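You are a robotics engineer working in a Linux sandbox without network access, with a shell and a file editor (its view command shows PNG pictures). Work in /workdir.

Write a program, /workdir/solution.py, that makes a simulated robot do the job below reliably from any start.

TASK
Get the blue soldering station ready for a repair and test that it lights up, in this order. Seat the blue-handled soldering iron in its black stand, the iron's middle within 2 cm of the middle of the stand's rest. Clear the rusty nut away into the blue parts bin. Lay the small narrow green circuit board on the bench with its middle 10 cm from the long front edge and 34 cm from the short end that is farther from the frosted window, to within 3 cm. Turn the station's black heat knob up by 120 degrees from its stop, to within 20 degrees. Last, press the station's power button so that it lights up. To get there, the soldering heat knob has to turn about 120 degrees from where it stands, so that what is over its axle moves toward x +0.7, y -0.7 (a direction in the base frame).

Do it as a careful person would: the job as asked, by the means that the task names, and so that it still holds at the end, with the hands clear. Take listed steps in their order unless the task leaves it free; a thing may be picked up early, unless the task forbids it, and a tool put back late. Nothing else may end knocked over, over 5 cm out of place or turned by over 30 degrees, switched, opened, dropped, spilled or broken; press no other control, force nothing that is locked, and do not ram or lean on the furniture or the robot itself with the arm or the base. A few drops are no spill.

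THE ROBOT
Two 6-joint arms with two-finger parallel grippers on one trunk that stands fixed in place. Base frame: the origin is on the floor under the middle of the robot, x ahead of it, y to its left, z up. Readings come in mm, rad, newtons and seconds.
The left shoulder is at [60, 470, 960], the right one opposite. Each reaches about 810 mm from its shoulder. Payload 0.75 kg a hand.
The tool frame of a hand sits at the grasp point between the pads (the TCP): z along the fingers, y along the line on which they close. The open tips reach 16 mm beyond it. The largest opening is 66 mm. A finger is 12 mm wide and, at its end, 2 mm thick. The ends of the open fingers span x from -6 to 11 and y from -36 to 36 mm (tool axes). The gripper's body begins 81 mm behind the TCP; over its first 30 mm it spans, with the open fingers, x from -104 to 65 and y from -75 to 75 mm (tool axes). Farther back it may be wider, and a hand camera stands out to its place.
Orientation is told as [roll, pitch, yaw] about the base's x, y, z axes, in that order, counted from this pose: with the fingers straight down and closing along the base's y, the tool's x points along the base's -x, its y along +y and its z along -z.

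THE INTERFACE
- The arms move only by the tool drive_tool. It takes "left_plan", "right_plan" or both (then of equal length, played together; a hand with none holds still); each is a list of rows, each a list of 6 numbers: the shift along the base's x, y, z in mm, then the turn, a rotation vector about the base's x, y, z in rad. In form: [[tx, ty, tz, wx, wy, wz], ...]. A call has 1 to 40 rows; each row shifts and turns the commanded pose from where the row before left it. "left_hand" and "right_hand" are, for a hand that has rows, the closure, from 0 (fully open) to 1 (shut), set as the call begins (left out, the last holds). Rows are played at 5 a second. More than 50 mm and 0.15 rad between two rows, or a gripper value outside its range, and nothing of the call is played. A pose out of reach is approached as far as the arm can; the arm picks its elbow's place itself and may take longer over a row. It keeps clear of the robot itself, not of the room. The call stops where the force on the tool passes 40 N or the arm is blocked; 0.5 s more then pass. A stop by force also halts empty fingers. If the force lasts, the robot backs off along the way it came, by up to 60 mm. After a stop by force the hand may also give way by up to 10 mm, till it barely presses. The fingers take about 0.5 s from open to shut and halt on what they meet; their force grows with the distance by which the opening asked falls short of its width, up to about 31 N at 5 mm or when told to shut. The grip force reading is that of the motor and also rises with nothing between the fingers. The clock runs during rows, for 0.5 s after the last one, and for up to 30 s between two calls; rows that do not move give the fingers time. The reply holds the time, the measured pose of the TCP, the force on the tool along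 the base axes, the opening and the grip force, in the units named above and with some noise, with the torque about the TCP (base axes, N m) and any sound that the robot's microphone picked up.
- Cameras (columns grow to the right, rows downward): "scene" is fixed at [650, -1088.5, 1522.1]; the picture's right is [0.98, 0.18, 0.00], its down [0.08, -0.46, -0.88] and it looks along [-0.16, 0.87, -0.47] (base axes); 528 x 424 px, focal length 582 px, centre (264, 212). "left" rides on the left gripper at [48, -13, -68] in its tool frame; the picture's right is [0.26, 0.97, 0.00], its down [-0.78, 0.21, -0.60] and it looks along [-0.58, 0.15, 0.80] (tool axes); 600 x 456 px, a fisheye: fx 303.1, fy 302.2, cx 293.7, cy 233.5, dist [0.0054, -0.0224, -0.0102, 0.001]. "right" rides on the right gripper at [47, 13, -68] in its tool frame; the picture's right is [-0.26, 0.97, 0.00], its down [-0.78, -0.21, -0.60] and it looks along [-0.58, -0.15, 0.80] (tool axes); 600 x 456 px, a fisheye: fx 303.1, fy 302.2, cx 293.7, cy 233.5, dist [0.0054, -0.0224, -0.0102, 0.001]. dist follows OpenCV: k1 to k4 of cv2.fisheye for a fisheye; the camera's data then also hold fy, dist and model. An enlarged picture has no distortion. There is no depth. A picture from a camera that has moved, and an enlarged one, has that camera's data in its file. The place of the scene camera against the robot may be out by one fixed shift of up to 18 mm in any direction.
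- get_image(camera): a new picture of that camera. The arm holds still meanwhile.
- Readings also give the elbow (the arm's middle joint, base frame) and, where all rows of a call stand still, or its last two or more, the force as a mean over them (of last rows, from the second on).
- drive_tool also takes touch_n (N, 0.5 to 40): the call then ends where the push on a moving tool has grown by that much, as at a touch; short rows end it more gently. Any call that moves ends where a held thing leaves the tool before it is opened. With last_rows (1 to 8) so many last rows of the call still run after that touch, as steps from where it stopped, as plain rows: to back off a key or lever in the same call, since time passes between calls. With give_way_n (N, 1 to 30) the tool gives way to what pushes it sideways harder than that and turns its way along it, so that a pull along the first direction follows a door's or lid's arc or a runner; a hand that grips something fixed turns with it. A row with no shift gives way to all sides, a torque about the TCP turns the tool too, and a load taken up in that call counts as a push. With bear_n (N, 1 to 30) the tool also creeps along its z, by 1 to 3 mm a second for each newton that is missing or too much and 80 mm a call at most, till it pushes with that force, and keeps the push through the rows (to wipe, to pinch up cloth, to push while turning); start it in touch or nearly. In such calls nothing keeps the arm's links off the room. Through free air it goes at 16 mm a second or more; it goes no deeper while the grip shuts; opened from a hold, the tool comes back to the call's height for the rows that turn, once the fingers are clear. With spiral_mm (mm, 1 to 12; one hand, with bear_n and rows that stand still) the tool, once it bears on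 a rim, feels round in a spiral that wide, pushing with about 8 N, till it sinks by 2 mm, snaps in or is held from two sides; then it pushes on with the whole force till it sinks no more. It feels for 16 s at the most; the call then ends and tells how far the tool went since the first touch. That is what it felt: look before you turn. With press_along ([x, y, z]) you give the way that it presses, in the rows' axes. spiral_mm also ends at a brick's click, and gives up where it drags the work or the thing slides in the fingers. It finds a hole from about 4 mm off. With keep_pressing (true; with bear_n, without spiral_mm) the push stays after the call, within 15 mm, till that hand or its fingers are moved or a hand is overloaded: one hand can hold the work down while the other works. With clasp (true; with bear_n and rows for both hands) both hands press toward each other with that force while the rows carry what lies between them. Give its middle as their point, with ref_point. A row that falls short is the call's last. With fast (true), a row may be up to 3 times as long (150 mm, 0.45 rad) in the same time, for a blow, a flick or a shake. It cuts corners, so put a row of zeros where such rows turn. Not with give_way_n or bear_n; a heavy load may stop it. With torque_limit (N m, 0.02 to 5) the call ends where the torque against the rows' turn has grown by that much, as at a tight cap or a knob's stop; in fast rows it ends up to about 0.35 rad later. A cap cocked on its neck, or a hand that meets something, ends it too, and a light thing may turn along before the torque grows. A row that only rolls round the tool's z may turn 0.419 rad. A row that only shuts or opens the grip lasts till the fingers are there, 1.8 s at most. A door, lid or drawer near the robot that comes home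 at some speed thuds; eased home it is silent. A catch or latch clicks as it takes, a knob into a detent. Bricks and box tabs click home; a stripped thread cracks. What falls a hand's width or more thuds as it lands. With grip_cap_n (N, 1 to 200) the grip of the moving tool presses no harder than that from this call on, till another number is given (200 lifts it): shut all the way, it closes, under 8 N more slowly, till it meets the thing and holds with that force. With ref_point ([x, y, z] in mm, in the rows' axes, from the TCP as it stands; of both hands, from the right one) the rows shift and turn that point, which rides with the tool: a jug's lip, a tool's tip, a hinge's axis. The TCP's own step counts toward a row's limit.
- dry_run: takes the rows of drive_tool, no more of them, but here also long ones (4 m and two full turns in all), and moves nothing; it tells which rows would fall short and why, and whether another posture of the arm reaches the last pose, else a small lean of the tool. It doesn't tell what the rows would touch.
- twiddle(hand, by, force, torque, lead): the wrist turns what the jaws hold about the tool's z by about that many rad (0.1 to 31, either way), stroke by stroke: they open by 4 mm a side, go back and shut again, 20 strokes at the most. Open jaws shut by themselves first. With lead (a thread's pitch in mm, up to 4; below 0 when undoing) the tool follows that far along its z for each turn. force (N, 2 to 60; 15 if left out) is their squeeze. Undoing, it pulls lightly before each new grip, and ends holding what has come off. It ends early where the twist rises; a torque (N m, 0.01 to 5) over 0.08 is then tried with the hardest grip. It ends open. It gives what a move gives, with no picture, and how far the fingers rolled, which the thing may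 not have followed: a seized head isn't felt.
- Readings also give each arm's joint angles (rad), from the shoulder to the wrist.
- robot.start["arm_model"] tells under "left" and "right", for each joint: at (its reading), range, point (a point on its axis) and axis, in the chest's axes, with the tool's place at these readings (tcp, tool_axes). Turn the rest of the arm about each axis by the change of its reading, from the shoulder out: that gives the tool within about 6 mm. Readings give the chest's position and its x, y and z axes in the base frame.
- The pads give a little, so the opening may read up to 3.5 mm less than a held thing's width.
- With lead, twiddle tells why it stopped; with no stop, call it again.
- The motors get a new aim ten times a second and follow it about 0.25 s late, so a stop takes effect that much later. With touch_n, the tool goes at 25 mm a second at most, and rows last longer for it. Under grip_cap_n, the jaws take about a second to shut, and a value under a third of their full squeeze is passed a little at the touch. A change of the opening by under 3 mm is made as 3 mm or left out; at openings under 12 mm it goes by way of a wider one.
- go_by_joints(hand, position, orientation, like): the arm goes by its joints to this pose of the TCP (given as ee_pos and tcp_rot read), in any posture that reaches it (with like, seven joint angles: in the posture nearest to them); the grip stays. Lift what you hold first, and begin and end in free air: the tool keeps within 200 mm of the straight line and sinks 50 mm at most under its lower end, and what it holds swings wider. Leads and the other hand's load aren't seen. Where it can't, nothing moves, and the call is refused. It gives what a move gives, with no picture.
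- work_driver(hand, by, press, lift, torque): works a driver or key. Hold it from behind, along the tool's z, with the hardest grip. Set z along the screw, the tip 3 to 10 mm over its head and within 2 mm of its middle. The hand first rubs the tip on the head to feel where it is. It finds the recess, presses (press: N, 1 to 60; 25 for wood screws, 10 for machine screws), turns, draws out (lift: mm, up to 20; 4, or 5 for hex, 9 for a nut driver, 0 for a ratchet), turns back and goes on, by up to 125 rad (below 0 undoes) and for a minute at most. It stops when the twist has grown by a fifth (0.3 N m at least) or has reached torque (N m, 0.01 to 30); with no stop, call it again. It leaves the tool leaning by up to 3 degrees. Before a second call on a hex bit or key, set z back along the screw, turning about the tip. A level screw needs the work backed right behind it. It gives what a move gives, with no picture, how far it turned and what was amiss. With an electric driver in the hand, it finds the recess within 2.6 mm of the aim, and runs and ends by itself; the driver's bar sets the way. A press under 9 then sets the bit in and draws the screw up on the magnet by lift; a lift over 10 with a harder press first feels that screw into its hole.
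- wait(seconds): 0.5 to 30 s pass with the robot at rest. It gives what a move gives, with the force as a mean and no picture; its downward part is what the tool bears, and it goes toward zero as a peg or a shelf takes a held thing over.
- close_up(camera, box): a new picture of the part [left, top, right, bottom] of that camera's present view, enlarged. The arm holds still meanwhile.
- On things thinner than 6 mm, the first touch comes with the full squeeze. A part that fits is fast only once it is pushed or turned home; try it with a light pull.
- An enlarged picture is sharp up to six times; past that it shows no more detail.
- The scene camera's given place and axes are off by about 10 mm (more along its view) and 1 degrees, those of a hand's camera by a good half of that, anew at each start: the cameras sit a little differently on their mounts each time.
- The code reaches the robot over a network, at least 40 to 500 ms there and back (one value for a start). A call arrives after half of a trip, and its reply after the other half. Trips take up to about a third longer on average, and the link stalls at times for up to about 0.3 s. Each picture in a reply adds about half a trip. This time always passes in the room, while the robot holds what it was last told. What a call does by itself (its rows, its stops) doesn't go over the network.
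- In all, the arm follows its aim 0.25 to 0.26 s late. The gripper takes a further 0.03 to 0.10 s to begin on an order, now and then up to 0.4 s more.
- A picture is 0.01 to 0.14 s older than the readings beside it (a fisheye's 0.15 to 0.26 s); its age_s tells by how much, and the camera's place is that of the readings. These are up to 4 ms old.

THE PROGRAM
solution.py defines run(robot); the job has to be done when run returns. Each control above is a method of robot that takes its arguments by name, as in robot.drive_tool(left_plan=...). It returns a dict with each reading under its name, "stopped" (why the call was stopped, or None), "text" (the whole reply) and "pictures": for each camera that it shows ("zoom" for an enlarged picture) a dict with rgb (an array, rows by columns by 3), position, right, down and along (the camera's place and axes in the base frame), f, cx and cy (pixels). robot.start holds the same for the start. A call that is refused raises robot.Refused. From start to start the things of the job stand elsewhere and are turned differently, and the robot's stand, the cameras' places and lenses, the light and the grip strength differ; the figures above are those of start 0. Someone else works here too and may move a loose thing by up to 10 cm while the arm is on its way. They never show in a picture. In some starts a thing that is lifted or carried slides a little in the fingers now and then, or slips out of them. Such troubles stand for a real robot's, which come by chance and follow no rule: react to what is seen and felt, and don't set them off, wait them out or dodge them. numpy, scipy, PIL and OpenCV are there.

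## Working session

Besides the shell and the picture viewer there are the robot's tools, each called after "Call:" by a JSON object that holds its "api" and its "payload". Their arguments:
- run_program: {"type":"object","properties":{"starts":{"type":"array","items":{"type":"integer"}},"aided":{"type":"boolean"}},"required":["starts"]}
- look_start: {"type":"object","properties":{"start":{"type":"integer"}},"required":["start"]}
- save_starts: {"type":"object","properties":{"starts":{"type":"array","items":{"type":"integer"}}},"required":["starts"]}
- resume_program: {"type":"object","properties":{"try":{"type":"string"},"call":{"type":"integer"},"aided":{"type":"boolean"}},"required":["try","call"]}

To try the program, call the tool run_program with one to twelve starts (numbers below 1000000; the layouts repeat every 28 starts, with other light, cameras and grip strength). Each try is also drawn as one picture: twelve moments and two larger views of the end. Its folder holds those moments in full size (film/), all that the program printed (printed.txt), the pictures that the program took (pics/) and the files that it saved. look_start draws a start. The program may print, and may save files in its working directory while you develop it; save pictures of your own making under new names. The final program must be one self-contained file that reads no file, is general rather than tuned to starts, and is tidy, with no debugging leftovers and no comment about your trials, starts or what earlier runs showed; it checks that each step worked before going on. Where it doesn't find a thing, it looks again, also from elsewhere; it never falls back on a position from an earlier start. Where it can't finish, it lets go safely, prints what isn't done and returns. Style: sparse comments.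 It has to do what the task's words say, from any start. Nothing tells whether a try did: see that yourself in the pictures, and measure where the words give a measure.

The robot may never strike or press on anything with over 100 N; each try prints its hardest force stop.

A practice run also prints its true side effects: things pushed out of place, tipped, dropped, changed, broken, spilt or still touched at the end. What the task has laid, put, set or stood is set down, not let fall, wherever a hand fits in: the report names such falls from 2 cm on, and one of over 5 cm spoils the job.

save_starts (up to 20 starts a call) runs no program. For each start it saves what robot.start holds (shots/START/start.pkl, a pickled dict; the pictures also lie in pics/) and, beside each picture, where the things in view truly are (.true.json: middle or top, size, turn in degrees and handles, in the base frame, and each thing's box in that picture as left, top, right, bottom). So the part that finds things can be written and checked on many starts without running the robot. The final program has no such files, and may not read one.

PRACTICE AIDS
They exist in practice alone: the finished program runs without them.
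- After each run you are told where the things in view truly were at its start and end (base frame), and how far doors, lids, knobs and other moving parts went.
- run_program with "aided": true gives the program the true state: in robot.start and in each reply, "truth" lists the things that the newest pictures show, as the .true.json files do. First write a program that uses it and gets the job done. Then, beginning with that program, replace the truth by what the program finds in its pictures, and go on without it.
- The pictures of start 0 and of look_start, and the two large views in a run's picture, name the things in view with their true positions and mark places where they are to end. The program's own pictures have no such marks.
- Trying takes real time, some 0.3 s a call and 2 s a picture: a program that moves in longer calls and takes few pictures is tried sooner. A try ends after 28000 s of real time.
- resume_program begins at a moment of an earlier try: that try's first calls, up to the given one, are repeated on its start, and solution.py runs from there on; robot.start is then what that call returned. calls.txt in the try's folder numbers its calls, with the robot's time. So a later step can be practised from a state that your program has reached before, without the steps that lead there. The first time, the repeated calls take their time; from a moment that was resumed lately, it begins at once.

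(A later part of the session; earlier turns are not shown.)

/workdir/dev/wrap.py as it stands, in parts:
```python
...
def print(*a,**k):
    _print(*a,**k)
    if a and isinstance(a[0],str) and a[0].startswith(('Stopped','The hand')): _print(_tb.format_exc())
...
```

View /workdir/dev/a.png

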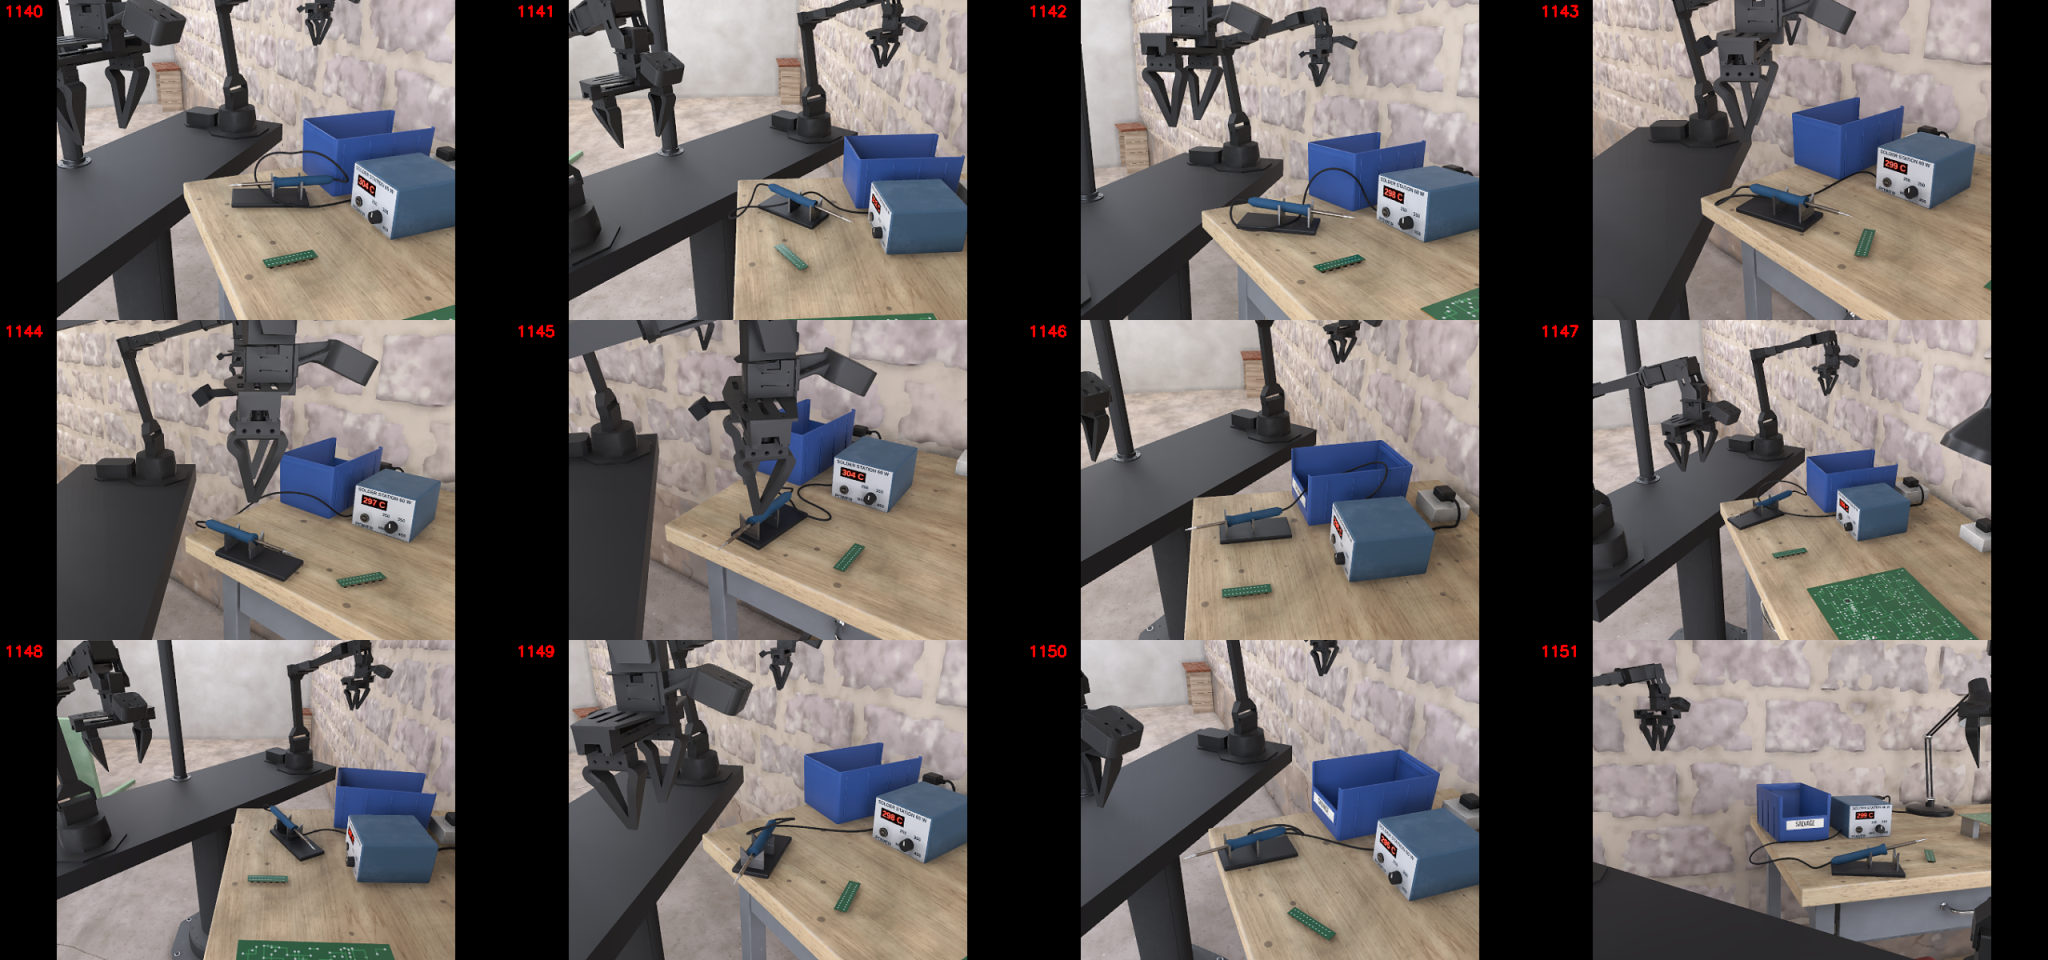

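```bash
cd /workdir && cat src/d_arm.py
```

```text
# ---------------------------------------------------------------- arms

LOWER, UPPER_LIMIT = np.array([-2.5, -1.5, 0.33, -2.6, 0.25, -2.9]), np.array([2.5, 1.19, 2.7, 2.6, 2.16, 2.9])
OPEN = 66.0


def eased(n):
    t = np.arange(1, n + 1) / n
    return 0.4 * t + 0.6 * t * t * (3 - 2 * t)


def span(first, second):
    """Distance and angle between two poses."""
    return np.linalg.norm(first[0] - second[0]), np.linalg.norm(rotvec(first[1] @ second[1].T))


class Arm:
    """Moves to true poses: it allows for the joints' offsets, found by the camera, and for their friction."""

    def __init__(self, robot, side):
        self.robot, self.side = robot, side
        self.camera = Camera(robot.start["pictures"][side], read_pose(side, robot.start))
        self.clicks = 0
        self.note(robot.start)
        self.aim, self.adrift, self.closure = self.read, True, 0.0
        self.offset, self.doubt, self.checked_at = np.zeros(6), offset_doubt(side, self.read, 0.06, 8), self.read
        self.load = None

    def note(self, reply):
        self.read = ik(self.side, *read_pose(self.side, reply))
        self.gap, self.squeeze = reply[self.side + "_finger_gap"], reply[self.side + "_finger_force"]
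        self.clicks += str(reply.get("heard")).count("click")

    @property
    def q(self):
        return self.read + self.offset

    @property
    def pose(self):
        return fk(self.side, self.q)

    def solve(self, p, R):
        q = ik(self.side, np.asarray(p, float), R)
        return q if q is not None and (q - self.offset > LOWER).all() and (q - self.offset < UPPER_LIMIT).all() else None

    def slack(self, q):
        """By how much each joint stays above its command when it last moved up, and when it last moved down."""
        lever = sum(np.hypot(*(p - SHOULDER[self.side])[:2]) for p in chain(self.side, q)[:3]) / 300
        return np.array([[-2.6, 3.5 * lever - 9.4, 2, -2, -2, -3], [2.6, 8.6 * lever + 10.6, 14, 2, 4, 3]]) / 1000

    def drive(self, aims, **options):
        """Command these joint angles in turn. Returns why the arm stopped short, or None."""
        poses = [fk(self.side, self.aim)]
        for start, end in zip([self.aim, *aims], aims):
            shift, angle = span(fk(self.side, start), fk(self.side, end))
            poses += [fk(self.side, q) for q in np.linspace(start, end, 2 + int(max(shift / 45, angle / 0.13)))[1:]]
        poses += [poses[-1]] * 2
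        rows = [[*map(float, b[0] - a[0]), *map(float, rotvec(b[1] @ a[1].T))] for a, b in zip(poses, poses[1:])]
        for k in range(0, len(rows), 40):
            reply = self.robot.drive_tool(**{self.side + "_plan": rows[k:k + 40], self.side + "_hand": self.closure}, **options)
            self.note(reply)
            if reply["stopped"] or "out of reach" in reply["text"]:
                self.aim, self.adrift = self.read - 0.7 * self.slack(self.read).mean(0), True
                return reply["stopped"] or "out of reach"
        self.aim = aims[-1]
        return None

    def follow(self, path, within=np.inf, tries=4, **options):
        """Go through these true joint angles, and correct till the TCP is within that many mm of the last."""
        path, stops, bias = np.array(path), 0, np.zeros(6)
        while tries:
            q, lag, aims = self.read, self.read - self.aim, []
            for target in path - self.offset:
                limits = self.slack(target) + bias
                lag, q = np.clip(lag - 8 * (target - q), *limits), target
                aims.append(target - lag)
            stopped = self.drive(aims, **options)
            if stopped:
                # In a stretched arm friction alone can read as too much force, so such a stop earns a few more tries.
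                stops += 1
                if stops > 4 or self.read[2] > 0.76 or "passed its limit" not in stopped:
                    return stopped
                path, within = path[np.linalg.norm(path - self.q, axis=1).argmin():], min(within, 4)
                continue
            pinned, error = np.isclose(lag, limits).any(0), span(self.pose, fk(self.side, path[-1]))[0]
            if self.adrift:
                # After a stop the command is not known; the way the arm comes to rest tells it.
                self.aim, self.adrift = self.aim + pinned * (self.read - q), error > 3 or not pinned[1]
            else:
                bias = bias + 0.7 * pinned * (self.read - q)
            if error < within:
                break
            path, tries = path[-1:], tries - 1
        return None

    def glide(self, start, end, step=25):
        shift, angle = span(fk(self.side, start), fk(self.side, end))
        n = 1 + int(1.3 * max(shift / step, angle / 0.1, np.abs(end - start).max() / 0.13))
        return list(start + eased(n)[:, None] * (end - start))

    def line(self, start, end, step=8):
        """Joint angles along the straight way between two poses, or None if some are out of reach."""
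        shift, angle = span(start, end)
        swing = rotvec(end[1] @ start[1].T)
        path = [self.solve(start[0] + t * (end[0] - start[0]), Rotation.from_rotvec(t * swing).as_matrix() @ start[1])
                for t in eased(1 + int(max(shift / step, angle / 0.06)))]
        return None if any(q is None for q in path) else path

    def jump(self, p, R):
        angles = Rotation.from_matrix(R @ DOWN).as_euler("xyz")
        self.robot.go_by_joints(hand=self.side, position=[*map(float, p)], orientation=[*map(float, angles)])
        self.note(self.robot.wait(seconds=0.5))
        self.aim, self.adrift = ik(self.side, np.asarray(p, float), R), False

    def set_gap(self, gap):
        self.closure = float(np.clip(1 - gap / OPEN, 0, 1))
        self.drive([self.aim] * 3)

    def snap(self):
        return self.robot.get_image(camera=self.side)["pictures"][self.side]["rgb"], self.read, self.gap

    def calibrate(self, shots):
        images = [shot[0] for shot in shots]
        self.camera.learn_tint(images)
        return self.camera.calibrate(images, np.mean([shot[2] for shot in shots]))

    def view(self, shot):
        return View(self.side, self.camera, *shot, self.offset)


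def padded(low, high, radius):
    """Balls that fill a box: centres and radii."""
    axes = []
    for a, b in zip(low, high):
        inset = min(radius, (b - a) / 2)
        axes.append(np.linspace(a + inset, b - inset, 1 + int(np.ceil((b - a - 2 * inset) / (1.3 * radius + 2)))))
    return np.array([(*centre, radius) for centre in itertools.product(*axes)])


@functools.lru_cache(maxsize=None)
def hand_balls(side, gap):
    y = 13 if side == "right" else -13
    balls = [padded((-23, -75, -96), (31, 75, -70), 11), [(54, y, -78, 13), (38, y, -85, 12)],
             padded((-112, -24, -135), (-64, 24, -93), 14), padded((-64, -24, -135), (22, 24, -98), 17),
             [(0, 0, z, 32) for z in (-150, -175, -200)]]
    for z in (15, 12, 8, 3, -3, -10, -18, -27, -37, -48, -60):
        x0, x1, y0, y1 = (np.interp(-z, -FINGER[:, 0], column) for column in FINGER.T[1:])
        slab = padded((x0, y0 + gap / 2, z), (x1, y1 + gap / 2, z), min((y1 - y0) / 2, 7))
        balls += [slab, slab * [1, -1, 1, 1]]
    return np.concatenate(balls)
```

```bash
cd /workdir && dev/build.sh final && wc solution.py && cat src/a_kin.py src/b_view.py
```

```text
 1838 12113 95125 solution.py
"""Ready the soldering station: iron into its stand, nut into the bin, board to its place, heat up, power on."""
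import contextlib
import copy
import functools
import itertools

import cv2
import numpy as np
from scipy.optimize import least_squares
from scipy.sparse.csgraph import connected_components, minimum_spanning_tree
from scipy.spatial import cKDTree
from scipy.spatial.transform import Rotation

TOP = 900.0
UP = np.array([0.0, 0.0, 1.0])


class Trouble(Exception):
    pass


def unit(v):
    return np.asarray(v, float) / np.linalg.norm(v)


def degrees(first, last, step):
    return np.radians(np.arange(first, last + step / 2, step))


def bearing(v):
    return np.arctan2(v[1], v[0])


def turn(axis, angle):
    return Rotation.from_rotvec(unit(axis) * angle).as_matrix()


def rotvec(R):
    return Rotation.from_matrix(R).as_rotvec()


def rx(a):
    c, s = np.cos(a), np.sin(a)
    return np.array([[1, 0, 0], [0, c, -s], [0, s, c]])


def ry(a):
    c, s = np.cos(a), np.sin(a)
    return np.array([[c, 0, s], [0, 1, 0], [-s, 0, c]])


def rz(a):
    c, s = np.cos(a), np.sin(a)
    return np.array([[c, -s, 0], [s, c, 0], [0, 0, 1]])


# ---------------------------------------------------------------- kinematics

DOWN = np.diag([-1.0, 1.0, -1.0])
SHOULDER = {"left": np.array([60, 470, 960.0]), "right": np.array([60, -470, 960.0])}
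UPPER, KINK, FORE, HAND = np.hypot(60, 300), np.arctan2(60, 300), 300.0, 199.8


def hand_rot(heading, tilt=0.0):
    return rz(heading) @ ry(-tilt) @ DOWN


def chain(side, q):
    """Elbow, wrist, TCP and tool axes."""
    elbow = SHOULDER[side] + rz(q[0]) @ ry(q[1] + KINK) @ [0, 0, UPPER]
    fore = rz(q[0]) @ ry(q[1] + q[2] - np.pi / 2)
    wrist = elbow + fore[:, 0] * FORE
    R = fore @ rx(q[3]) @ ry(q[4]) @ rx(q[5]) @ ry(np.pi / 2)
    return elbow, wrist, wrist + R[:, 2] * HAND, R


def fk(side, q):
    return chain(side, q)[2:]


def ik(side, p, R):
    w = p - R[:, 2] * HAND - SHOULDER[side]
    cos = (w @ w - UPPER**2 - FORE**2) / (2 * UPPER * FORE)
    if cos >= 1:
        return None
    bend, q0 = np.arccos(cos), np.arctan2(w[1], w[0])
    q1 = np.arctan2(np.hypot(w[0], w[1]), w[2]) - np.arctan2(FORE * np.sin(bend), UPPER + FORE * cos) - KINK
    M = (rz(q0) @ ry(q1 + bend + KINK - np.pi / 2)).T @ R @ ry(-np.pi / 2)
    return np.array([q0, q1, bend + KINK, np.arctan2(M[1, 0], -M[2, 0]),
                     np.arccos(np.clip(M[0, 0], -1, 1)), np.arctan2(M[0, 1], M[0, 2])])


def nearest(side, p, R):
    """Joint angles for this pose, drawn in toward the shoulder if the arm is too short."""
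    w = p - R[:, 2] * HAND - SHOULDER[side]
    return ik(side, p - w * max(0, 1 - (UPPER + FORE - 3) / np.linalg.norm(w)), R)


def read_pose(side, reply):
    R = Rotation.from_euler("xyz", reply[side + "_tcp_rot"]).as_matrix() @ DOWN
    return np.array(reply[side + "_ee_pos"], float), R


# ---------------------------------------------------------------- cameras

# Cross-sections of a finger in the tool frame: z, x from, x to, y from, y to (y counted from the pad).
FINGER = np.array([[16, -0.4, 9.5, 0, 1.5], [-32, -17, 18.5, 4.2, 23.4], [-52, -27, 27.5, 6, 26], [-70, -27, 27, 7.5, 26]])
FINGERTIP = np.array([[15.1, 14.5, -14], [9.5, 0.2, 16], [-0.4, 0, 16], [-10.6, 2.6, -14]])
MAP_ORIGIN, MAP_SIZE = np.array([120.0, -620.0]), (800, 900)


def blur(image, sigma):
    return cv2.GaussianBlur(np.asarray(image, np.float32), (0, 0), sigma)


def morph(mask, op, size):
    kernel = cv2.getStructuringElement(cv2.MORPH_ELLIPSE, (size, size))
    return cv2.morphologyEx(mask.astype(np.uint8), op, kernel) > 0


def wire(corners, n=5):
    """Points along all lines between the corners, since a fisheye bends them."""
    return np.concatenate([np.linspace(a, b, n) for a, b in itertools.combinations(np.asarray(corners, float), 2)])


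class Camera:
    """A hand's fisheye: its lens, its place on the hand and the colour in which it sees the bench."""

    def __init__(self, picture, tool):
        self.f = np.array([picture["f"], picture["fy"]])
        self.centre = np.array([picture["cx"], picture["cy"]])
        self.angle = np.linspace(0, 1.45, 300)
        self.radius = self.angle * np.polyval([*picture["dist"][::-1], 1], self.angle**2)
        height, width = picture["rgb"].shape[:2]
        grid = np.dstack(np.meshgrid(np.arange(width), np.arange(height)))
        self.disc = np.linalg.norm((grid - self.centre) / self.f, axis=2) < 1.02
        axes = Rotation.from_matrix(np.c_[picture["right"], picture["down"], picture["along"]]).as_matrix()
        self.p, self.R = tool[1].T @ (picture["position"] - tool[0]), tool[1].T @ axes
        self.tint = None

    def pixel(self, X):
        r = np.hypot(X[..., 0], X[..., 1]) + 1e-9
        scale = np.interp(np.arctan2(r, X[..., 2]), self.angle, self.radius, right=4) / r
        return self.centre + self.f * X[..., :2] * scale[..., None]

    def ray(self, pixel):
        xy = (pixel - self.centre) / self.f
        r = np.linalg.norm(xy, axis=-1, keepdims=True) + 1e-9
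        angle = np.interp(r, self.radius, self.angle)
        return np.concatenate([np.sin(angle) * xy / r, np.cos(angle)], -1)

    def calibrate(self, images, gap):
        """Fit the mount to the open fingers, the only thing that is dark in all the images."""
        light = np.max([blur(image.max(2), 0.7) for image in images], 0)
        level = (np.percentile(light[100:330, 100:500], 10) + np.median(light[100:200, 200:400])) / 2
        dark = np.zeros(light.shape, np.uint8)
        dark[40:330, 60:540] = morph(light < level, cv2.MORPH_OPEN, 3)[40:330, 60:540]
        contours = sorted(cv2.findContours(dark, cv2.RETR_EXTERNAL, cv2.CHAIN_APPROX_NONE)[0], key=cv2.contourArea)[-2:]
        tips = []
        for contour, s in zip(sorted((c[:, 0] for c in contours), key=lambda c: c[:, 0].mean()), (-1, 1)):
            apex = contour[np.argmax(contour @ [-s, -0.9])]
            model = (FINGERTIP + [0, gap / 2, 0]) * [1, s, 1]
            model = np.array([np.interp(np.linspace(0, 3, 10), range(4), axis) for axis in model.T]).T
            tips.append((contour[np.linalg.norm(contour - apex, axis=1) < 62], model))

        def mount(x):
            return self.p + x[:3], Rotation.from_rotvec(x[3:] / 100).as_matrix() @ self.R

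        def misfit(x):
            p, R = mount(x)
            out = []
            for seen, model in tips:
                line = self.pixel((model - p) @ R)
                step, off = np.diff(line, axis=0), seen[:, None] - line[:-1]
                off = off - np.clip((off * step).sum(-1) / (step**2).sum(-1), 0, 1)[..., None] * step
                signed = np.linalg.norm(off, axis=-1) * np.sign(off[..., 0] * step[:, 1] - off[..., 1] * step[:, 0])
                out.append(signed[np.arange(len(seen)), np.abs(signed).argmin(1)])
            return np.concatenate(out + [x[:3] * 0.6, x[3:] * 3])

        fit = least_squares(misfit, least_squares(misfit, np.zeros(6)).x, loss="soft_l1")
        if len(tips) < 2 or np.median(np.abs(fit.fun)) > 1:
            return False
        self.p, self.R = mount(fit.x)
        return True

    def learn_tint(self, images):
        rgb = np.concatenate([blur(image, 1.5)[self.disc][::7] for image in images]) + 2
        rgb = rgb[rgb[:, 1] > 0.6 * np.percentile(rgb[:, 1], 90)]
        chroma = np.log(rgb[:, [0, 2]] / rgb[:, [1]])
        warmth = chroma[:, 0] - chroma[:, 1]
        self.tint = np.median(chroma[warmth > np.percentile(warmth, 75)], 0)
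        for _ in range(5):
            self.tint = np.median(chroma[np.linalg.norm(chroma - self.tint, axis=1) < 0.08], 0)

    def fingers(self, gap):
        mask = np.zeros(self.disc.shape, np.uint8)
        for s, k in itertools.product((-1, 1), range(len(FINGER) - 1)):
            corners = [(x, s * (gap / 2 + y), c[0]) for c in FINGER[k:k + 2] for x in c[1:3] for y in c[3:5]]
            outline = cv2.convexHull(self.pixel((wire(corners) - self.p) @ self.R).astype(np.int32))
            cv2.fillConvexPoly(mask, outline, 1)
        return morph(mask, cv2.MORPH_DILATE, 9)


def offset_doubt(side, q, angle, shift):
    """Covariance of joint offsets that turn the hand by about that angle, yet shift the TCP only that far."""
    J = np.array([(fk(side, q + e)[0] - fk(side, q)[0]) / 1e-5 for e in np.eye(6) * 1e-5]).T
    return np.linalg.inv(np.eye(6) / angle**2 + J.T @ J / shift**2)


class View:
    """A picture with its colours told relative to the bench's wood, and the pose it was taken from."""

    def __init__(self, side, camera, image, q, gap, offset):
        self.side, self.camera, self.image, self.q, self.gap = side, camera, image, q, gap
        rgb = blur(image, 0.8) + 2
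        self.red, self.blue = np.moveaxis(np.log(rgb[..., [0, 2]] / rgb[..., [1]]) - camera.tint, 2, 0).astype(np.float32)
        woody = (np.abs(blur(self.red, 1.5)) < 0.09) & (np.abs(blur(self.blue, 1.5)) < 0.11) & camera.disc
        fingers = camera.fingers(gap)
        sample = rgb[..., 1][woody & ~fingers]
        self.light = np.log(rgb[..., 1] / (np.median(sample) if len(sample) > 2000 else 150))
        self.wood = woody & (self.light > -0.6)
        self.seen = camera.disc & ~(fingers & ~morph(self.wood, cv2.MORPH_OPEN, 5))
        self.colours = colours(self)
        self.place(offset)

    def pose(self, offset):
        p, R = fk(self.side, self.q + offset)
        return p + R @ self.camera.p, R @ self.camera.R

    def place(self, offset):
        self.offset = offset
        self.p, self.R = self.pose(offset)

    def pixel(self, X):
        return self.camera.pixel((X - self.p) @ self.R)

    def sample(self, image, X):
        """Values of the image where the points X appear; zero outside the picture."""
        px = np.rint(self.pixel(X)).astype(int)
        x, y = px[..., 0], px[..., 1]
        inside = (x >= 0) & (y >= 0) & (x < image.shape[1]) & (y < image.shape[0])
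        return image[y * inside, x * inside] * inside

    def grain(self):
        """The wood's grain seen from above at 1 mm a pixel, and how well each pixel is seen."""
        axes = [MAP_ORIGIN[i] + np.arange(1.5, MAP_SIZE[i], 4) for i in (0, 1)]
        X = np.dstack(np.meshgrid(*axes, [TOP]))
        px = cv2.resize(self.pixel(X).astype(np.float32), MAP_SIZE)
        footprint = ((X - self.p) ** 2).sum(-1) / (self.p[2] - TOP) / self.camera.f[0]
        footprint = cv2.resize(footprint.astype(np.float32), MAP_SIZE)
        thin = self.light < cv2.morphologyEx(self.light, cv2.MORPH_CLOSE, np.ones((7, 7))) - 0.35
        clean = morph(self.wood & self.seen & ~thin, cv2.MORPH_ERODE, 7).astype(np.uint8)
        mask = (cv2.remap(clean, px, None, cv2.INTER_NEAREST) * (footprint < 3)).astype(np.float32)
        flat = cv2.remap(self.light, px, None, cv2.INTER_LINEAR) * mask
        fine, coarse = (blur(flat, s) / (blur(mask, s) + 1e-4) for s in (1, 4))
        return np.clip((fine - coarse) * mask, -0.05, 0.05), mask / np.maximum(footprint, 0.7) ** 2


def match_grain(first, second, reach, half=20):
    """Patches of the first grain found again in the second: places in both, and the weight of the match."""
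    shared = cv2.blur(((first[1] > 0) & (second[1] > 0)).astype(np.float32), (2 * half + 1,) * 2)
    m, found = half + reach + 1, []
    for y, x in np.argwhere(shared[m:-m:half, m:-m:half] > 0.55) * half + m:
        score = cv2.matchTemplate(second[0][y - m:y + m + 1, x - m:x + m + 1],
                                  first[0][y - half:y + half + 1, x - half:x + half + 1], cv2.TM_CCOEFF_NORMED)
        _, best, _, (i, j) = cv2.minMaxLoc(score[1:-1, 1:-1])
        n = score[j:j + 3, i:i + 3].astype(float)
        twist = (n[2, 2] + n[0, 0] - n[0, 2] - n[2, 0]) / 4
        sharp = -np.array([[n[1, 2] + n[1, 0] - 2 * best, twist], [twist, n[2, 1] + n[0, 1] - 2 * best]])
        if best > 0.4 and n.max() <= best and np.linalg.det(sharp) > 1e-5:
            shift = np.clip(np.linalg.solve(sharp, [n[1, 2] - n[1, 0], n[2, 1] - n[0, 1]]) / 2, -1, 1) + [i - reach, j - reach]
            weight = np.linalg.cholesky(sharp * 6 / (1.05 - best)).T
            found.append([*(MAP_ORIGIN + [x, y]), *(MAP_ORIGIN + [x, y] + shift), *weight.ravel()])
    found = np.reshape(found, (-1, 8))
    return found[:, :2], found[:, 2:4], found[:, 4:].reshape(-1, 2, 2)


def align(views, cov, reaches, bench=None):
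    """Find the joint offsets at which the views' grain agrees, with each other or with the bench's map.

    Returns their covariance and the share of patches that agree."""
    prior = np.concatenate([view.offset for view in views])
    x, info = prior.copy(), np.linalg.inv(cov)

    def rays(view, xy):
        return (np.c_[xy, np.full(len(xy), TOP)] - view.p) @ view.R

    def land(pose, ray):
        ray = ray @ pose[1].T
        return pose[0][:2] + ray[:, :2] * (TOP - pose[0][2]) / ray[:, 2:]

    def misfit(x):
        poses = [view.pose(offset) for view, offset in zip(views, x.reshape(-1, 6))]
        out = []
        for a, b, ray_a, ray_b, weight in links:
            gap = land(poses[a], ray_a) - (land(poses[b], ray_b) if b is not None else ray_b)
            scale = np.mean([(views[k].p[2] - TOP) / (poses[k][0][2] - TOP) for k in (a, b) if k is not None])
            out.append(np.einsum("nij,nj->ni", weight, gap) * scale)
        return np.concatenate(out)

    for reach in reaches:
        grains, links = [view.grain() for view in views], []
        for a, view in enumerate(views):
            for b in [None] if bench else range(a):
                here, there, weight = match_grain(grains[a], bench or grains[b], reach)
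                links.append((a, b, rays(view, here), there if bench else rays(views[b], there), weight))
        if sum(len(link[2]) for link in links) < 8:
            return cov, 0.0
        for spread in np.geomspace(reach / 2, max(reach / 12, 0.8), 8):
            r = misfit(x)
            J = np.array([(misfit(x + e) - r).ravel() / 1e-5 for e in np.eye(len(x)) * 1e-5]).T
            trust = np.repeat(1 / (1 + (r**2).sum(1) / spread**2) ** 2, 2) / spread**2
            H = J.T @ (J * trust[:, None]) + info
            x = x - np.linalg.solve(H, J.T @ (trust * r.ravel()) + info @ (x - prior))
        for view, offset in zip(views, x.reshape(-1, 6)):
            view.place(offset)
    return np.linalg.inv(H), np.mean(np.linalg.norm(misfit(x), axis=1) < 1.2)


def merge_grain(views):
    grains = [view.grain() for view in views]
    weight = sum(w for _, w in grains)
    return sum(g * w for g, w in grains) / (weight + 1e-6), weight
```

```bash
cd /workdir && cat src/c_things.py; python3 - <<'E'
import ast,re,collections
s=open('/workdir/solution.py').read(); t=ast.parse(s)
names=set()
for n in ast.walk(t):
    if isinstance(n,(ast.FunctionDef,ast.ClassDef)): names.add(n.name)
for n in t.body:
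    if isinstance(n,ast.Assign):
        for x in ast.walk(n.targets[0]):
            if isinstance(x,ast.Name): names.add(x.id)
    if isinstance(n,(ast.Import,ast.ImportFrom)):
        for a in n.names: names.add(a.asname or a.name)
print('unused',[n for n in names if len(re.findall(r'\b'+n+r'\b',s))<2])
print('maxlen',max(map(len,s.splitlines())), 'open(' in s, 'truth' in s, s.count('print('))
E
```

```text
# ---------------------------------------------------------------- finding things

def colours(view):
    red, blue, light = view.red, view.blue, view.light
    bluish = (blue - red > np.where(light < -1, 0.75, 0.52)) & (blue > 0.22) & (light > -2)
    grey = (np.abs(red + 0.1) < 0.2) & (np.abs(blue - 0.18) < 0.27) & ~view.wood & ~bluish
    brown = (red > 0.08) & (blue < 0.2) & (light < -0.55) & (light > -2)
    ground = cv2.morphologyEx(light, cv2.MORPH_OPEN, np.ones((9, 9)))
    return {"glint": grey & (light > ground + 0.4) & (ground < -0.8), "wood": view.wood, "green": (red < -0.3) & (blue < 0.12), "brown": brown,
            "steel": bluish & (blue < 0.26 - 0.7 * red), "navy": bluish & (blue >= 0.26 - 0.7 * red),
            "dark": (grey & (light < -0.6) | (light <= -2)) & ~brown, "pale": grey & (light >= -0.6)}


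def box(x, y, z):
    return np.array(list(itertools.product(x, y, z)), float)


def rod(sections, n=12):
    """A round body along x, from (x, radius) pairs."""
    angles = np.arange(n) * 2 * np.pi / n
    return np.array([(x, r * np.cos(a), r * np.sin(a)) for x, r in sections for a in angles])


def mirrored(corners):
    return [np.array(corners, float) * [1, s, 1] for s in (-1, 1)]


class Shape:
    """Convex parts, each with a score for every colour that may show where it appears."""

    def __init__(self, height, footprint, turns, solids, *layers, sides=1, detail=160, kind=None):
        self.kind = kind or self
        self.height, self.footprint, self.turns, self.sides, self.detail = height, np.array(footprint, float), turns, sides, detail
        self.solids = np.array(solids, float)
        self.scores = [scores for scores, _ in layers]
        self.parts = [(k + 1, part) for k, (_, parts) in enumerate(layers) for part in parts]
        self.corners = np.concatenate([part for _, part in self.parts])
        self.middle = np.array([self.footprint[:2].mean(), 0, 0])
        self.radius = np.linalg.norm(self.corners - self.middle, axis=1).max()
        self.bounds = self.corners.min(0), self.corners.max(0)


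FOREIGN = {"wood": -1, "pale": -1, "green": -1, "brown": -1, "steel": -1, "navy": -1}
V_PLATES = [[(x + t, y, z) for t in (-2, 2) for y, z in ((0, -22), (22, -22), (22, 17), (0, -4))] for x in (-29, 26)]

IRON = Shape(11, (-101, 15, 10), 2, [[(-101, -11, -11), (15, 11, 11)], [(15, -4, -4), (103, 4, 4)]],
             ({**FOREIGN, "steel": 1, "navy": 0, "pale": -0.3},
              [rod([(-101, 5), (-89, 10), (5, 10)]), rod([(5, 10), (11, 11.5), (15, 11.5)])]),
             ({"dark": 1.5, "wood": -1, "steel": -1}, [rod([(-114, 2.5), (-103, 2.5)], 6)]))
STAND = Shape(31, (-46, 104, 35), 2,
              [[(-46, -35, -31), (104, 35, -21)], [(-31, -22, -21), (-27, 22, 18)], [(24, -22, -21), (28, 22, 18)]],
              ({**FOREIGN, "dark": 1, "glint": -2, "steel": 0, "brown": 0}, [box((-46, 104), (-35, 35), (-31, -21))]),
              ({**FOREIGN, "dark": 1, "glint": 8, "wood": -2.5, "pale": -0.3, "steel": 0, "brown": 0}, [half for plate in V_PLATES for half in mirrored(plate)]))
NUT = Shape(6, (-11, 11, 11), 1, [[(-11, -11, -6), (11, 11, 6)]],
            ({**FOREIGN, "brown": 1, "dark": 0.3, "pale": 0.3}, [rod([(-6, 12), (6, 12)], 6)[:, [1, 2, 0]]]), sides=6)
BOARD = Shape(3.5, (-42, 42, 10), 1, [[(-42.5, -10, -3.5), (42.5, 10, 3.5)]],
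              ({**FOREIGN, "green": 1, "pale": 0.3}, [box((-42.5, 42.5), (-10, 10), (1.5, 3.5))]), sides=2)
# How these two may lie after a fall.
NUT_ON_EDGE = Shape(10.5, (-11, 11, 6), 1, [[(-12, -6, -10.5), (12, 6, 10.5)]],
                    (NUT.scores[0], [NUT.corners @ rx(np.pi / 2)]), sides=2, kind=NUT)
BOARD_UPTURNED = Shape(3.5, BOARD.footprint, 1, BOARD.solids,
                       ({**FOREIGN, "brown": 1.2, "pale": 0}, [box((-42.5, 42.5), (-10, 10), (-3.5, -2))]),
                       ({**FOREIGN, "brown": 1, "dark": 0.5}, [box((-36, 36), (-5.5, 5.5), (0, 2))]), sides=2, kind=BOARD)
BOARD_ON_EDGE = Shape(12, (-42, 42, 2), 1, [[(-42.5, -3.5, -10), (42.5, 3.5, 10)]],
                      ({**FOREIGN, "brown": 3, "green": 1, "dark": 0.3, "pale": 0.3, "wood": -0.5}, [box((-42.5, 42.5), (-1, 1), (-10, 10))]),
                      sides=2, kind=BOARD)
BIN = Shape(62, (-117, 117, 75), 2,
            [[(-117, -75, -62), (117, 75, -59)], [(-117, -75, -62), (117, -68, 63)], [(-117, 68, -62), (117, 75, 63)],
             [(-117, -75, -62), (-110, 75, 63)], [(110, -75, -62), (117, 75, 63)]],
            ({**FOREIGN, "navy": 1, "steel": 0.2, "pale": -0.15, "dark": 0.2},
             [box((-113, 113), (-71, 71), (-62, 0)), box((-116, -112), (-75, 75), (0, 63)),
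              *mirrored([(x, y, z) for y in (70, 75) for x, z in ((-113, 0), (113, 0), (116, 63), (-116, 63))])]))
DISPLAY = (-10.3, 44.7), (29, 49.6)
CONTROLS = [rod([(-15.5, 10.5), (0, 10.5)], 24) + [0, -26, 0], rod([(-3, 8.3), (0, 8.3)], 24) + [0, 34, 0], box((0, 0), *DISPLAY)]
STATION = Shape(26, (0, 150, 65), 4, [[(0, -65, -26), (150, 65, 69)], [(-15, -37, -11), (0, -15, 11)]],
                ({**FOREIGN, "steel": 1, "navy": 0, "pale": -0.3}, [box((0, 150), (-65, 65), (-26, 69))]),
                ({**FOREIGN, "pale": 1, "dark": -0.3, "steel": -0.3}, [box((0, 0), (-63, 63), (-24, 67))]),
                ({"dark": 2, "pale": -2, "wood": -2}, CONTROLS))
PANEL = Shape(26, (0, 0, 65), 1, STATION.solids, ({"dark": 1, "brown": 1, "glint": 1, "pale": -1, "wood": -1}, CONTROLS), detail=480)


class Thing:
    def __init__(self, shape, p, R, score=0.0, quality=0.0, seen=0.0):
        self.shape, self.p, self.R = shape, np.asarray(p, float), R
        self.score, self.quality, self.seen = score, quality, seen

    def world(self, X):
        return self.p + np.asarray(X) @ self.R.T

    def held_by(self, p, R):
        return Thing(self.shape, p + R @ self.p, R @ self.R)


def evidence(view, scores):
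    return (sum(view.colours[name] * np.float32(score) for name, score in scores.items()) * view.seen).astype(np.float32)


class Cutout:
    """A view's evidence for a shape, redrawn without distortion around the place where it is expected."""

    def __init__(self, view, shape, centre):
        distance, size = np.linalg.norm(centre - view.p), shape.detail
        z = (centre - view.p) / distance
        x = unit(np.cross(view.R[:, 1], z))
        reach = np.tan(min(np.arcsin(min((1.1 * shape.radius + 15) / distance, 1)), 1.1))
        self.p, self.R, self.f, self.size = view.p, np.c_[x, np.cross(z, x), z], size / 2 / reach, size
        self.weight = (distance / self.f) ** 2 * 200 / max(distance, 120)
        grid = (np.arange(size) - size / 2) / self.f
        px = view.pixel(view.p + np.dstack(np.meshgrid(grid, grid, [1.0])) @ self.R.T).astype(np.float32)
        layers = [evidence(view, scores) for scores in shape.scores] + [view.seen.astype(np.float32)]
        *self.layers, self.seen = [cv2.remap(layer, px, None, cv2.INTER_LINEAR) for layer in layers]

    def draw(self, shape, p, R):
        label = np.zeros((self.size, self.size), np.uint8)
        for layer, part in shape.parts:
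            X = (part @ R.T + p - self.p) @ self.R
            px = X[:, :2] / np.maximum(X[:, 2:], 10) * self.f + self.size / 2
            cv2.fillConvexPoly(label, cv2.convexHull((px * 16).astype(np.int32)), layer, shift=4)
        return label

    def score(self, shape, p, R):
        label = self.draw(shape, p, R)
        return self.weight * sum(layer[label == k + 1].sum() for k, layer in enumerate(self.layers))


def fit(guess, views, moves=None, first_step=8.0):
    """Shift and turn a thing till its outline fits the views. Each move is a shift and a turn, for about 1 mm."""
    shape = guess.shape
    if moves is None:
        spin = 1.5 / shape.radius * UP
        moves = [[*guess.R[:, 0], 0, 0, 0], [*guess.R[:, 1], 0, 0, 0], [*np.cross(guess.R @ shape.middle, spin), *spin]]
    moves = np.array(moves, float)
    cutouts = [Cutout(view, shape, guess.world(shape.middle)) for view in views]
    cutouts = [c for c in cutouts if c.seen[c.draw(shape, guess.p, guess.R) > 0].any()]

    def pose(x):
        return guess.p + x @ moves[:, :3], Rotation.from_rotvec(x @ moves[:, 3:]).as_matrix() @ guess.R

    def score(x):
        return sum(c.score(shape, *pose(x)) for c in cutouts)

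    x, step = np.zeros(len(moves)), first_step
    best, ways = score(x), [np.array(w) for w in itertools.product((-1, 0, 1), repeat=len(moves)) if 0 < np.abs(w).sum() < 3]
    for _ in range(40):
        before = best
        for way in ways:
            value = score(x + step * way)
            if value > best:
                best, x = value, x + step * way
        step /= 1 if best > before else 2
        if step < 0.4:
            break
    if first_step > 2 and np.abs(x).max() > 6:
        # Scores can be compared only where the cutouts are centred on the things.
        return fit(Thing(shape, *pose(x)), views, moves, 2.0)
    shown = [(c, c.seen[c.draw(shape, *pose(x)) > 0]) for c in cutouts]
    area = sum(c.weight * seen.sum() for c, seen in shown)
    return Thing(shape, *pose(x), best, best / (area + 1e-6), max([seen.mean() for _, seen in shown if seen.size], default=0))


def settled(iron, views):
    """The iron refitted with every freedom but its roll."""
    shifts = [[*axis, 0, 0, 0] for axis in iron.R.T]
    return fit(iron, views, shifts + [[*np.cross(axis, 0.9 * iron.R[:, 0]), *axis / 50] for axis in iron.R.T[1:]], 2.0)


def streak(view, iron):
    """How clearly a straight bright line shows where the iron's shaft would be."""
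    side = unit(np.cross(iron.R[:, 0], view.p - iron.p))
    X = iron.p + np.arange(22, 76)[:, None, None] * iron.R[:, 0] + np.linspace(-10, 10, 41)[:, None] * side
    rows = cv2.remap(view.light, view.pixel(X).astype(np.float32), None, cv2.INTER_LINEAR)
    rows = rows[view.sample(view.seen, X[:, 10:31]).all(1)]
    if len(rows) < 15:
        return 0.02
    across = np.median(rows, 0)
    return max(across[k] - max(across[k - 8:k].min(), across[k + 1:k + 9].min()) for k in range(12, 29))


def reverse(thing, views):
    return fit(Thing(thing.shape, thing.world(2 * thing.shape.middle), thing.R @ rz(np.pi)), views, first_step=4.0)


def headed(iron, views):
    """The iron, or its reverse if the shaft shows at the other end."""
    return max(iron, reverse(iron, views), key=lambda iron: max(streak(view, iron) for view in views) + 2 * iron.quality)


def fit_raised(old, stand, views):
    """The iron on or beside its stand. One picture does not tell its height, so then it keeps the one it had."""
    fits = [fit(Thing(IRON, old.p, rz(bearing(old.R[:, 0])) @ ry(-np.arcsin(old.R[2, 0]))), views, first_step=4.0)]
    if len(views) == 1:
        return fits[0]
    lying = stand.R @ rz(np.pi * (stand.R[:, 0] @ old.R[:, 0] < 0))
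    for ahead, dip in ((40, 0.1), (22, -0.3)):
        R = lying @ ry(dip)
        lever = ahead * R[:, 0]
        moves = [[*R[:, 0], 0, 0, 0]] + [[*np.cross(axis, lever) / 50, *axis / 50] for axis in (R[:, 1], UP)]
        fits.append(fit(Thing(IRON, stand.p + lying @ [-28, 0, 9] + lever, R), views, moves, 4.0))
    return settled(max(fits, key=lambda iron: iron.score), views)


def plan_grid(cell, height):
    axes = [MAP_ORIGIN[i] + np.arange(0, MAP_SIZE[i], cell) for i in (0, 1)]
    return np.dstack(np.meshgrid(*axes, [height]))


def search(shape, views, allowed, height, tries=3):
    """The best fit among the places where the plan view at that height resembles the shape's footprint."""
    cell = 2 if shape.radius < 100 else 4
    X = plan_grid(cell, TOP + height)
    votes = sum(view.sample(evidence(view, shape.scores[0]), X) for view in views)
    plan = (votes / (0.3 + sum(view.sample(view.seen, X) * 1.0 for view in views))).astype(np.float32)
    back, front, side = shape.footprint
    length = (front - back) / 2
    span = np.arange(-(n := int(np.hypot(length, side) + 14) // cell), n + 1) * cell
    yaws, maps = np.arange(0, np.pi, np.pi / 24 if shape.sides < 6 else np.pi), []
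    for yaw in yaws:
        local = np.abs(np.dstack(np.meshgrid(span, span)) @ rz(yaw)[:2, :2]) - [length, side]
        inner, ring = local.max(2) <= 0, (local.max(2) > 3) & (local.max(2) < 13)
        maps.append(cv2.filter2D(plan + 1, -1, inner / inner.sum() - 0.8 * ring / ring.sum()))
    strength, found = np.max(maps, 0) * allowed(X), []
    for _ in range(tries):
        at = np.unravel_index(strength.argmax(), strength.shape)
        if strength[at] < 0.3:
            break
        yaw = yaws[np.argmax([m[at] for m in maps])]
        turned = [rz(yaw + 2 * np.pi * k / shape.turns) for k in range(shape.turns)] + [rz(yaw + np.pi / 6)] * (len(yaws) == 1)
        fits = [fit(Thing(shape, [*(X[at] - R @ shape.middle)[:2], TOP + shape.height], R), views) for R in turned]
        best = max(fits, key=lambda thing: thing.score)
        found.append((best.quality + strength[at], best))
        if found[-1][0] > 1.9:
            break
        strength[np.linalg.norm(X - X[at], axis=2) < length + 10] = 0
    return max(found, key=lambda pair: pair[0], default=(0, None))[1]


def find_bench(views, station):
    """The corner nearest to the robot, and axes along the long front edge, into the depth and up."""
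    X = plan_grid(2, TOP)
    wood = np.sum([view.sample(morph(view.wood & view.seen, cv2.MORPH_OPEN, 5), X) for view in views], 0)
    floor = np.sum([view.sample(morph(view.colours["pale"] & view.seen, cv2.MORPH_OPEN, 5), X) for view in views], 0)
    # The bench's side and its shelf are of wood too, but where they show, some other view sees the floor.
    rim = X[morph((wood > 0) & (floor == 0), cv2.MORPH_OPEN, 9) & morph(floor > 0, cv2.MORPH_DILATE, 7)]
    core = X[morph(wood - 2 * floor >= 3, cv2.MORPH_OPEN, 21)]

    def edge(normal):
        count, bins = np.histogram(rim @ normal, np.percentile(core @ normal, 3) + np.arange(-200, 30, 1.0))
        count = np.convolve(count, np.ones(7), "same")
        return count.max(), bins[count.argmax()] - 1

    if len(core):
        R = max((rz(np.radians(a) - np.pi / 2) @ station.R for a in np.arange(-15, 15, 0.25)),
                key=lambda R: edge(R[:, 0])[0] + edge(R[:, 1])[0])
        (end, u), (front, v) = edge(R[:, 0]), edge(R[:, 1])
        if end > 40 and front > 100:
            return R @ [u, v, TOP], R
    return None


def hidden_by(thing, eye, X):
    """Whether the thing's bounding box lies between the eye and the points X."""
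    start, way = (eye - thing.p) @ thing.R, (X - eye) @ thing.R + 1e-9
    ends = np.stack([(bound - start) / way for bound in thing.shape.bounds])
    near, far = ends.min(0).max(-1), ends.max(0).min(-1)
    return (near < far) & (near < 1)


def distance_to(thing, X, solids=None):
    """Signed distance from the thing's solid boxes, or from the given ones."""
    local = (X - thing.p) @ thing.R
    out = []
    for low, high in thing.shape.solids if solids is None else solids:
        beyond = np.maximum(low - local, local - high)
        out.append(np.linalg.norm(np.maximum(beyond, 0), axis=-1) + np.minimum(beyond.max(-1), 0))
    return np.min(out, 0)


def outline(view, things, with_solids=False):
    mask = np.zeros(view.seen.shape, np.uint8)
    for thing in things:
        for part in [part for _, part in thing.shape.parts] + [box(*solid.T) for solid in thing.shape.solids if with_solids]:
            px = view.pixel(thing.world(wire(part)))
            if np.abs(px).max() < 1200:
                cv2.fillConvexPoly(mask, cv2.convexHull(px.astype(np.int32)), 1)
    return mask > 0


def without(view, things):
    """The view with these things blanked out."""
    view = copy.copy(view)
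    view.seen = view.seen & ~(morph(outline(view, things, True), cv2.MORPH_DILATE, 13) & ~view.wood)
    return view


def lead_marks(view, things):
    """For each pixel, the angle to the middle of the nearest thin dark line, and that to anything dark or hidden."""
    bright = np.where(view.seen, view.light + np.maximum(view.blue, 0), -3).astype(np.float32)
    around = cv2.morphologyEx(bright, cv2.MORPH_CLOSE, cv2.getStructuringElement(cv2.MORPH_ELLIPSE, (21, 21)))
    thin = (bright < around - 0.4) & (bright < -0.45) & (view.light < -0.78)
    black = [Thing(PANEL, t.p, t.R) if t.shape is STATION else t for t in things if t.shape not in (IRON, BOARD, BIN)]
    thin &= view.seen & ~view.colours["green"] & ~view.colours["brown"] & ~morph(outline(view, black), cv2.MORPH_DILATE, 5)
    depth = blur(cv2.distanceTransform(thin.astype(np.uint8), cv2.DIST_L2, 3), 0.8)
    middle = thin & (depth > cv2.dilate(depth, np.ones((5, 5))) - 0.6)
    return [cv2.distanceTransform((~mask).astype(np.uint8), cv2.DIST_L2, 3) / view.camera.f[0] for mask in (middle, thin | (bright < -0.7))]


def thinned(X):
    for _ in range(2):
        X = np.array([X[near].mean(0) for near in cKDTree(X).query_ball_point(X, 10)])
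    return X


def bridges(X):
    """Curves between the strands' ends that face each other; the lead does not show where it touches a dark thing."""
    ends, curves = [], [X[:0]]
    for point, near in zip(X, cKDTree(X).query_ball_point(X, 18)):
        rays = [unit(point - other) for other in X[near] if np.linalg.norm(point - other) > 7]
        if rays and np.linalg.norm(np.mean(rays, 0)) > 0.9 and all(np.linalg.norm(point - end) > 2 for end, _ in ends):
            ends.append((point, unit(np.mean(rays, 0))))
    t = np.linspace(0, 1, 13)[:, None]
    for (a, from_a), (b, from_b) in itertools.combinations(ends, 2):
        length = np.linalg.norm(b - a)
        if length < 60 and min(from_a @ (b - a), from_b @ (a - b)) > 0.6 * length:
            curves.append(a + t * t * (3 - 2 * t) * (b - a) + length * t * (1 - t) * ((1 - t) * from_a + t * from_b))
    return np.concatenate(curves)


def joined(X):
    """The points that form long strands, with the short gaps between them filled."""
    links = minimum_spanning_tree(cKDTree(X).sparse_distance_matrix(cKDTree(X), 46)).tocoo()
    label = connected_components(links, directed=False)[1]
    long = np.isin(label, [k for k in np.unique(label) if np.linalg.norm(np.ptp(X[label == k], axis=0)) > 45])
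    gaps = long[links.row] & (links.data > 8)
    return np.concatenate([X[long], bridges(X[long]), *np.linspace(X[links.row[gaps]], X[links.col[gaps]], 9)[1:-1]])


def skirting(X, nut):
    """The lead's points, with those that would lie in the nut moved out beside it."""
    outward = (X - nut.p) * [1, 1, 0]
    distance = np.linalg.norm(outward, axis=1, keepdims=True) + 1e-9
    return X + outward / distance * np.maximum(0, 13 - distance) * (X[:, 2:] < TOP + 25)


def trace_lead(views, corner, axes, things):
    """Points that look like a thin dark line from several places, like nothing else from any, and explain those lines best."""
    grid = np.stack(np.meshgrid(np.arange(-80, 420, 4.0), np.arange(-80, 420, 4.0), np.arange(-38, 150, 4.0)), -1)
    X = (corner + grid[(grid[..., 2] > 0) | (grid[..., :2].min(-1) < 0)] @ axes.T).astype(np.float32)
    marks = [lead_marks(view, things) for view in views]
    for view, (_, blocked) in zip(views, marks):
        X = X[view.sample(blocked * view.wood, X) * np.linalg.norm(X - view.p, axis=1) < 3.5]
    X = X[np.min([distance_to(thing, X) for thing in things], 0) > 2]
    hits, sight, denied = [], np.zeros(X.shape), False
    for view, (line, blocked) in zip(views, marks):
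        reach = np.linalg.norm(X - view.p, axis=1)
        hits.append(np.maximum(0, 1 - ((1 - view.sample(1 - line, X)) * reach / 4.5) ** 2))
        denied |= ~np.any([hidden_by(thing, view.p, X) for thing in things], 0) & (view.sample(blocked, X) * reach > 3.5)
        sight += hits[-1][:, None] * (X - view.p) / reach[:, None]
    votes = np.sum(hits, 0)
    keep = ~denied & (votes > 1.4) & (np.linalg.norm(sight, axis=1) < 0.985 * votes)
    X, votes, wins = X[keep], votes[keep], 0
    for view, hit in zip(views, np.array(hits)[:, keep] > 0.3):
        best = np.zeros(view.seen.shape, np.float32)
        np.maximum.at(best, tuple(np.rint(view.pixel(X[hit])).astype(int).T[::-1]), votes[hit])
        wins += hit & (votes > view.sample(cv2.dilate(best, np.ones((7, 7))), X) - 0.35)
    return joined(thinned(X[wins >= 2])) if np.any(wins >= 2) else X[:0]
unused ['run']
maxlen 161 False False 2
```

```bash
cd /workdir && cp solution.py /tmp/before.py && awk 'length>138 {print FILENAME":"FNR": "length}' src/*.py && awk 'length>138' src/*.py
```

```text
src/c_things.py:11: 143
src/c_things.py:55: 161
src/c_things.py:67: 142
src/c_things.py:306: 140
src/e_cell.py:202: 141
src/f_job.py:399: 144
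src/f_job.py:471: 139
    return {"glint": grey & (light > ground + 0.4) & (ground < -0.8), "wood": view.wood, "green": (red < -0.3) & (blue < 0.12), "brown": brown,
              ({**FOREIGN, "dark": 1, "glint": 8, "wood": -2.5, "pale": -0.3, "steel": 0, "brown": 0}, [half for plate in V_PLATES for half in mirrored(plate)]))
                      ({**FOREIGN, "brown": 3, "green": 1, "dark": 0.3, "pale": 0.3, "wood": -0.5}, [box((-42.5, 42.5), (-1, 1), (-10, 10))]),
    return [cv2.distanceTransform((~mask).astype(np.uint8), cv2.DIST_L2, 3) / view.camera.f[0] for mask in (middle, thin | (bright < -0.7))]
        places += [self.spot(*place) for place in ((100, 60), (100, 190), (300, 50), (280, 190), (450, 120))[:5 if arm is self.right else 2]]
            for out, aside, (swing, drift) in itertools.product(np.arange(-4, 51, 9), (-20, 0, 20), ((0, 0), (0.12, 0), (0.24, 0), (0.24, 15))):
            cost = np.hypot(du, dv) / 2 + np.linalg.norm(rotvec(R @ arm.pose[1].T)) + max(0, 20 - self.near_lead(Thing(BOARD, p, rz(yaw))))
```

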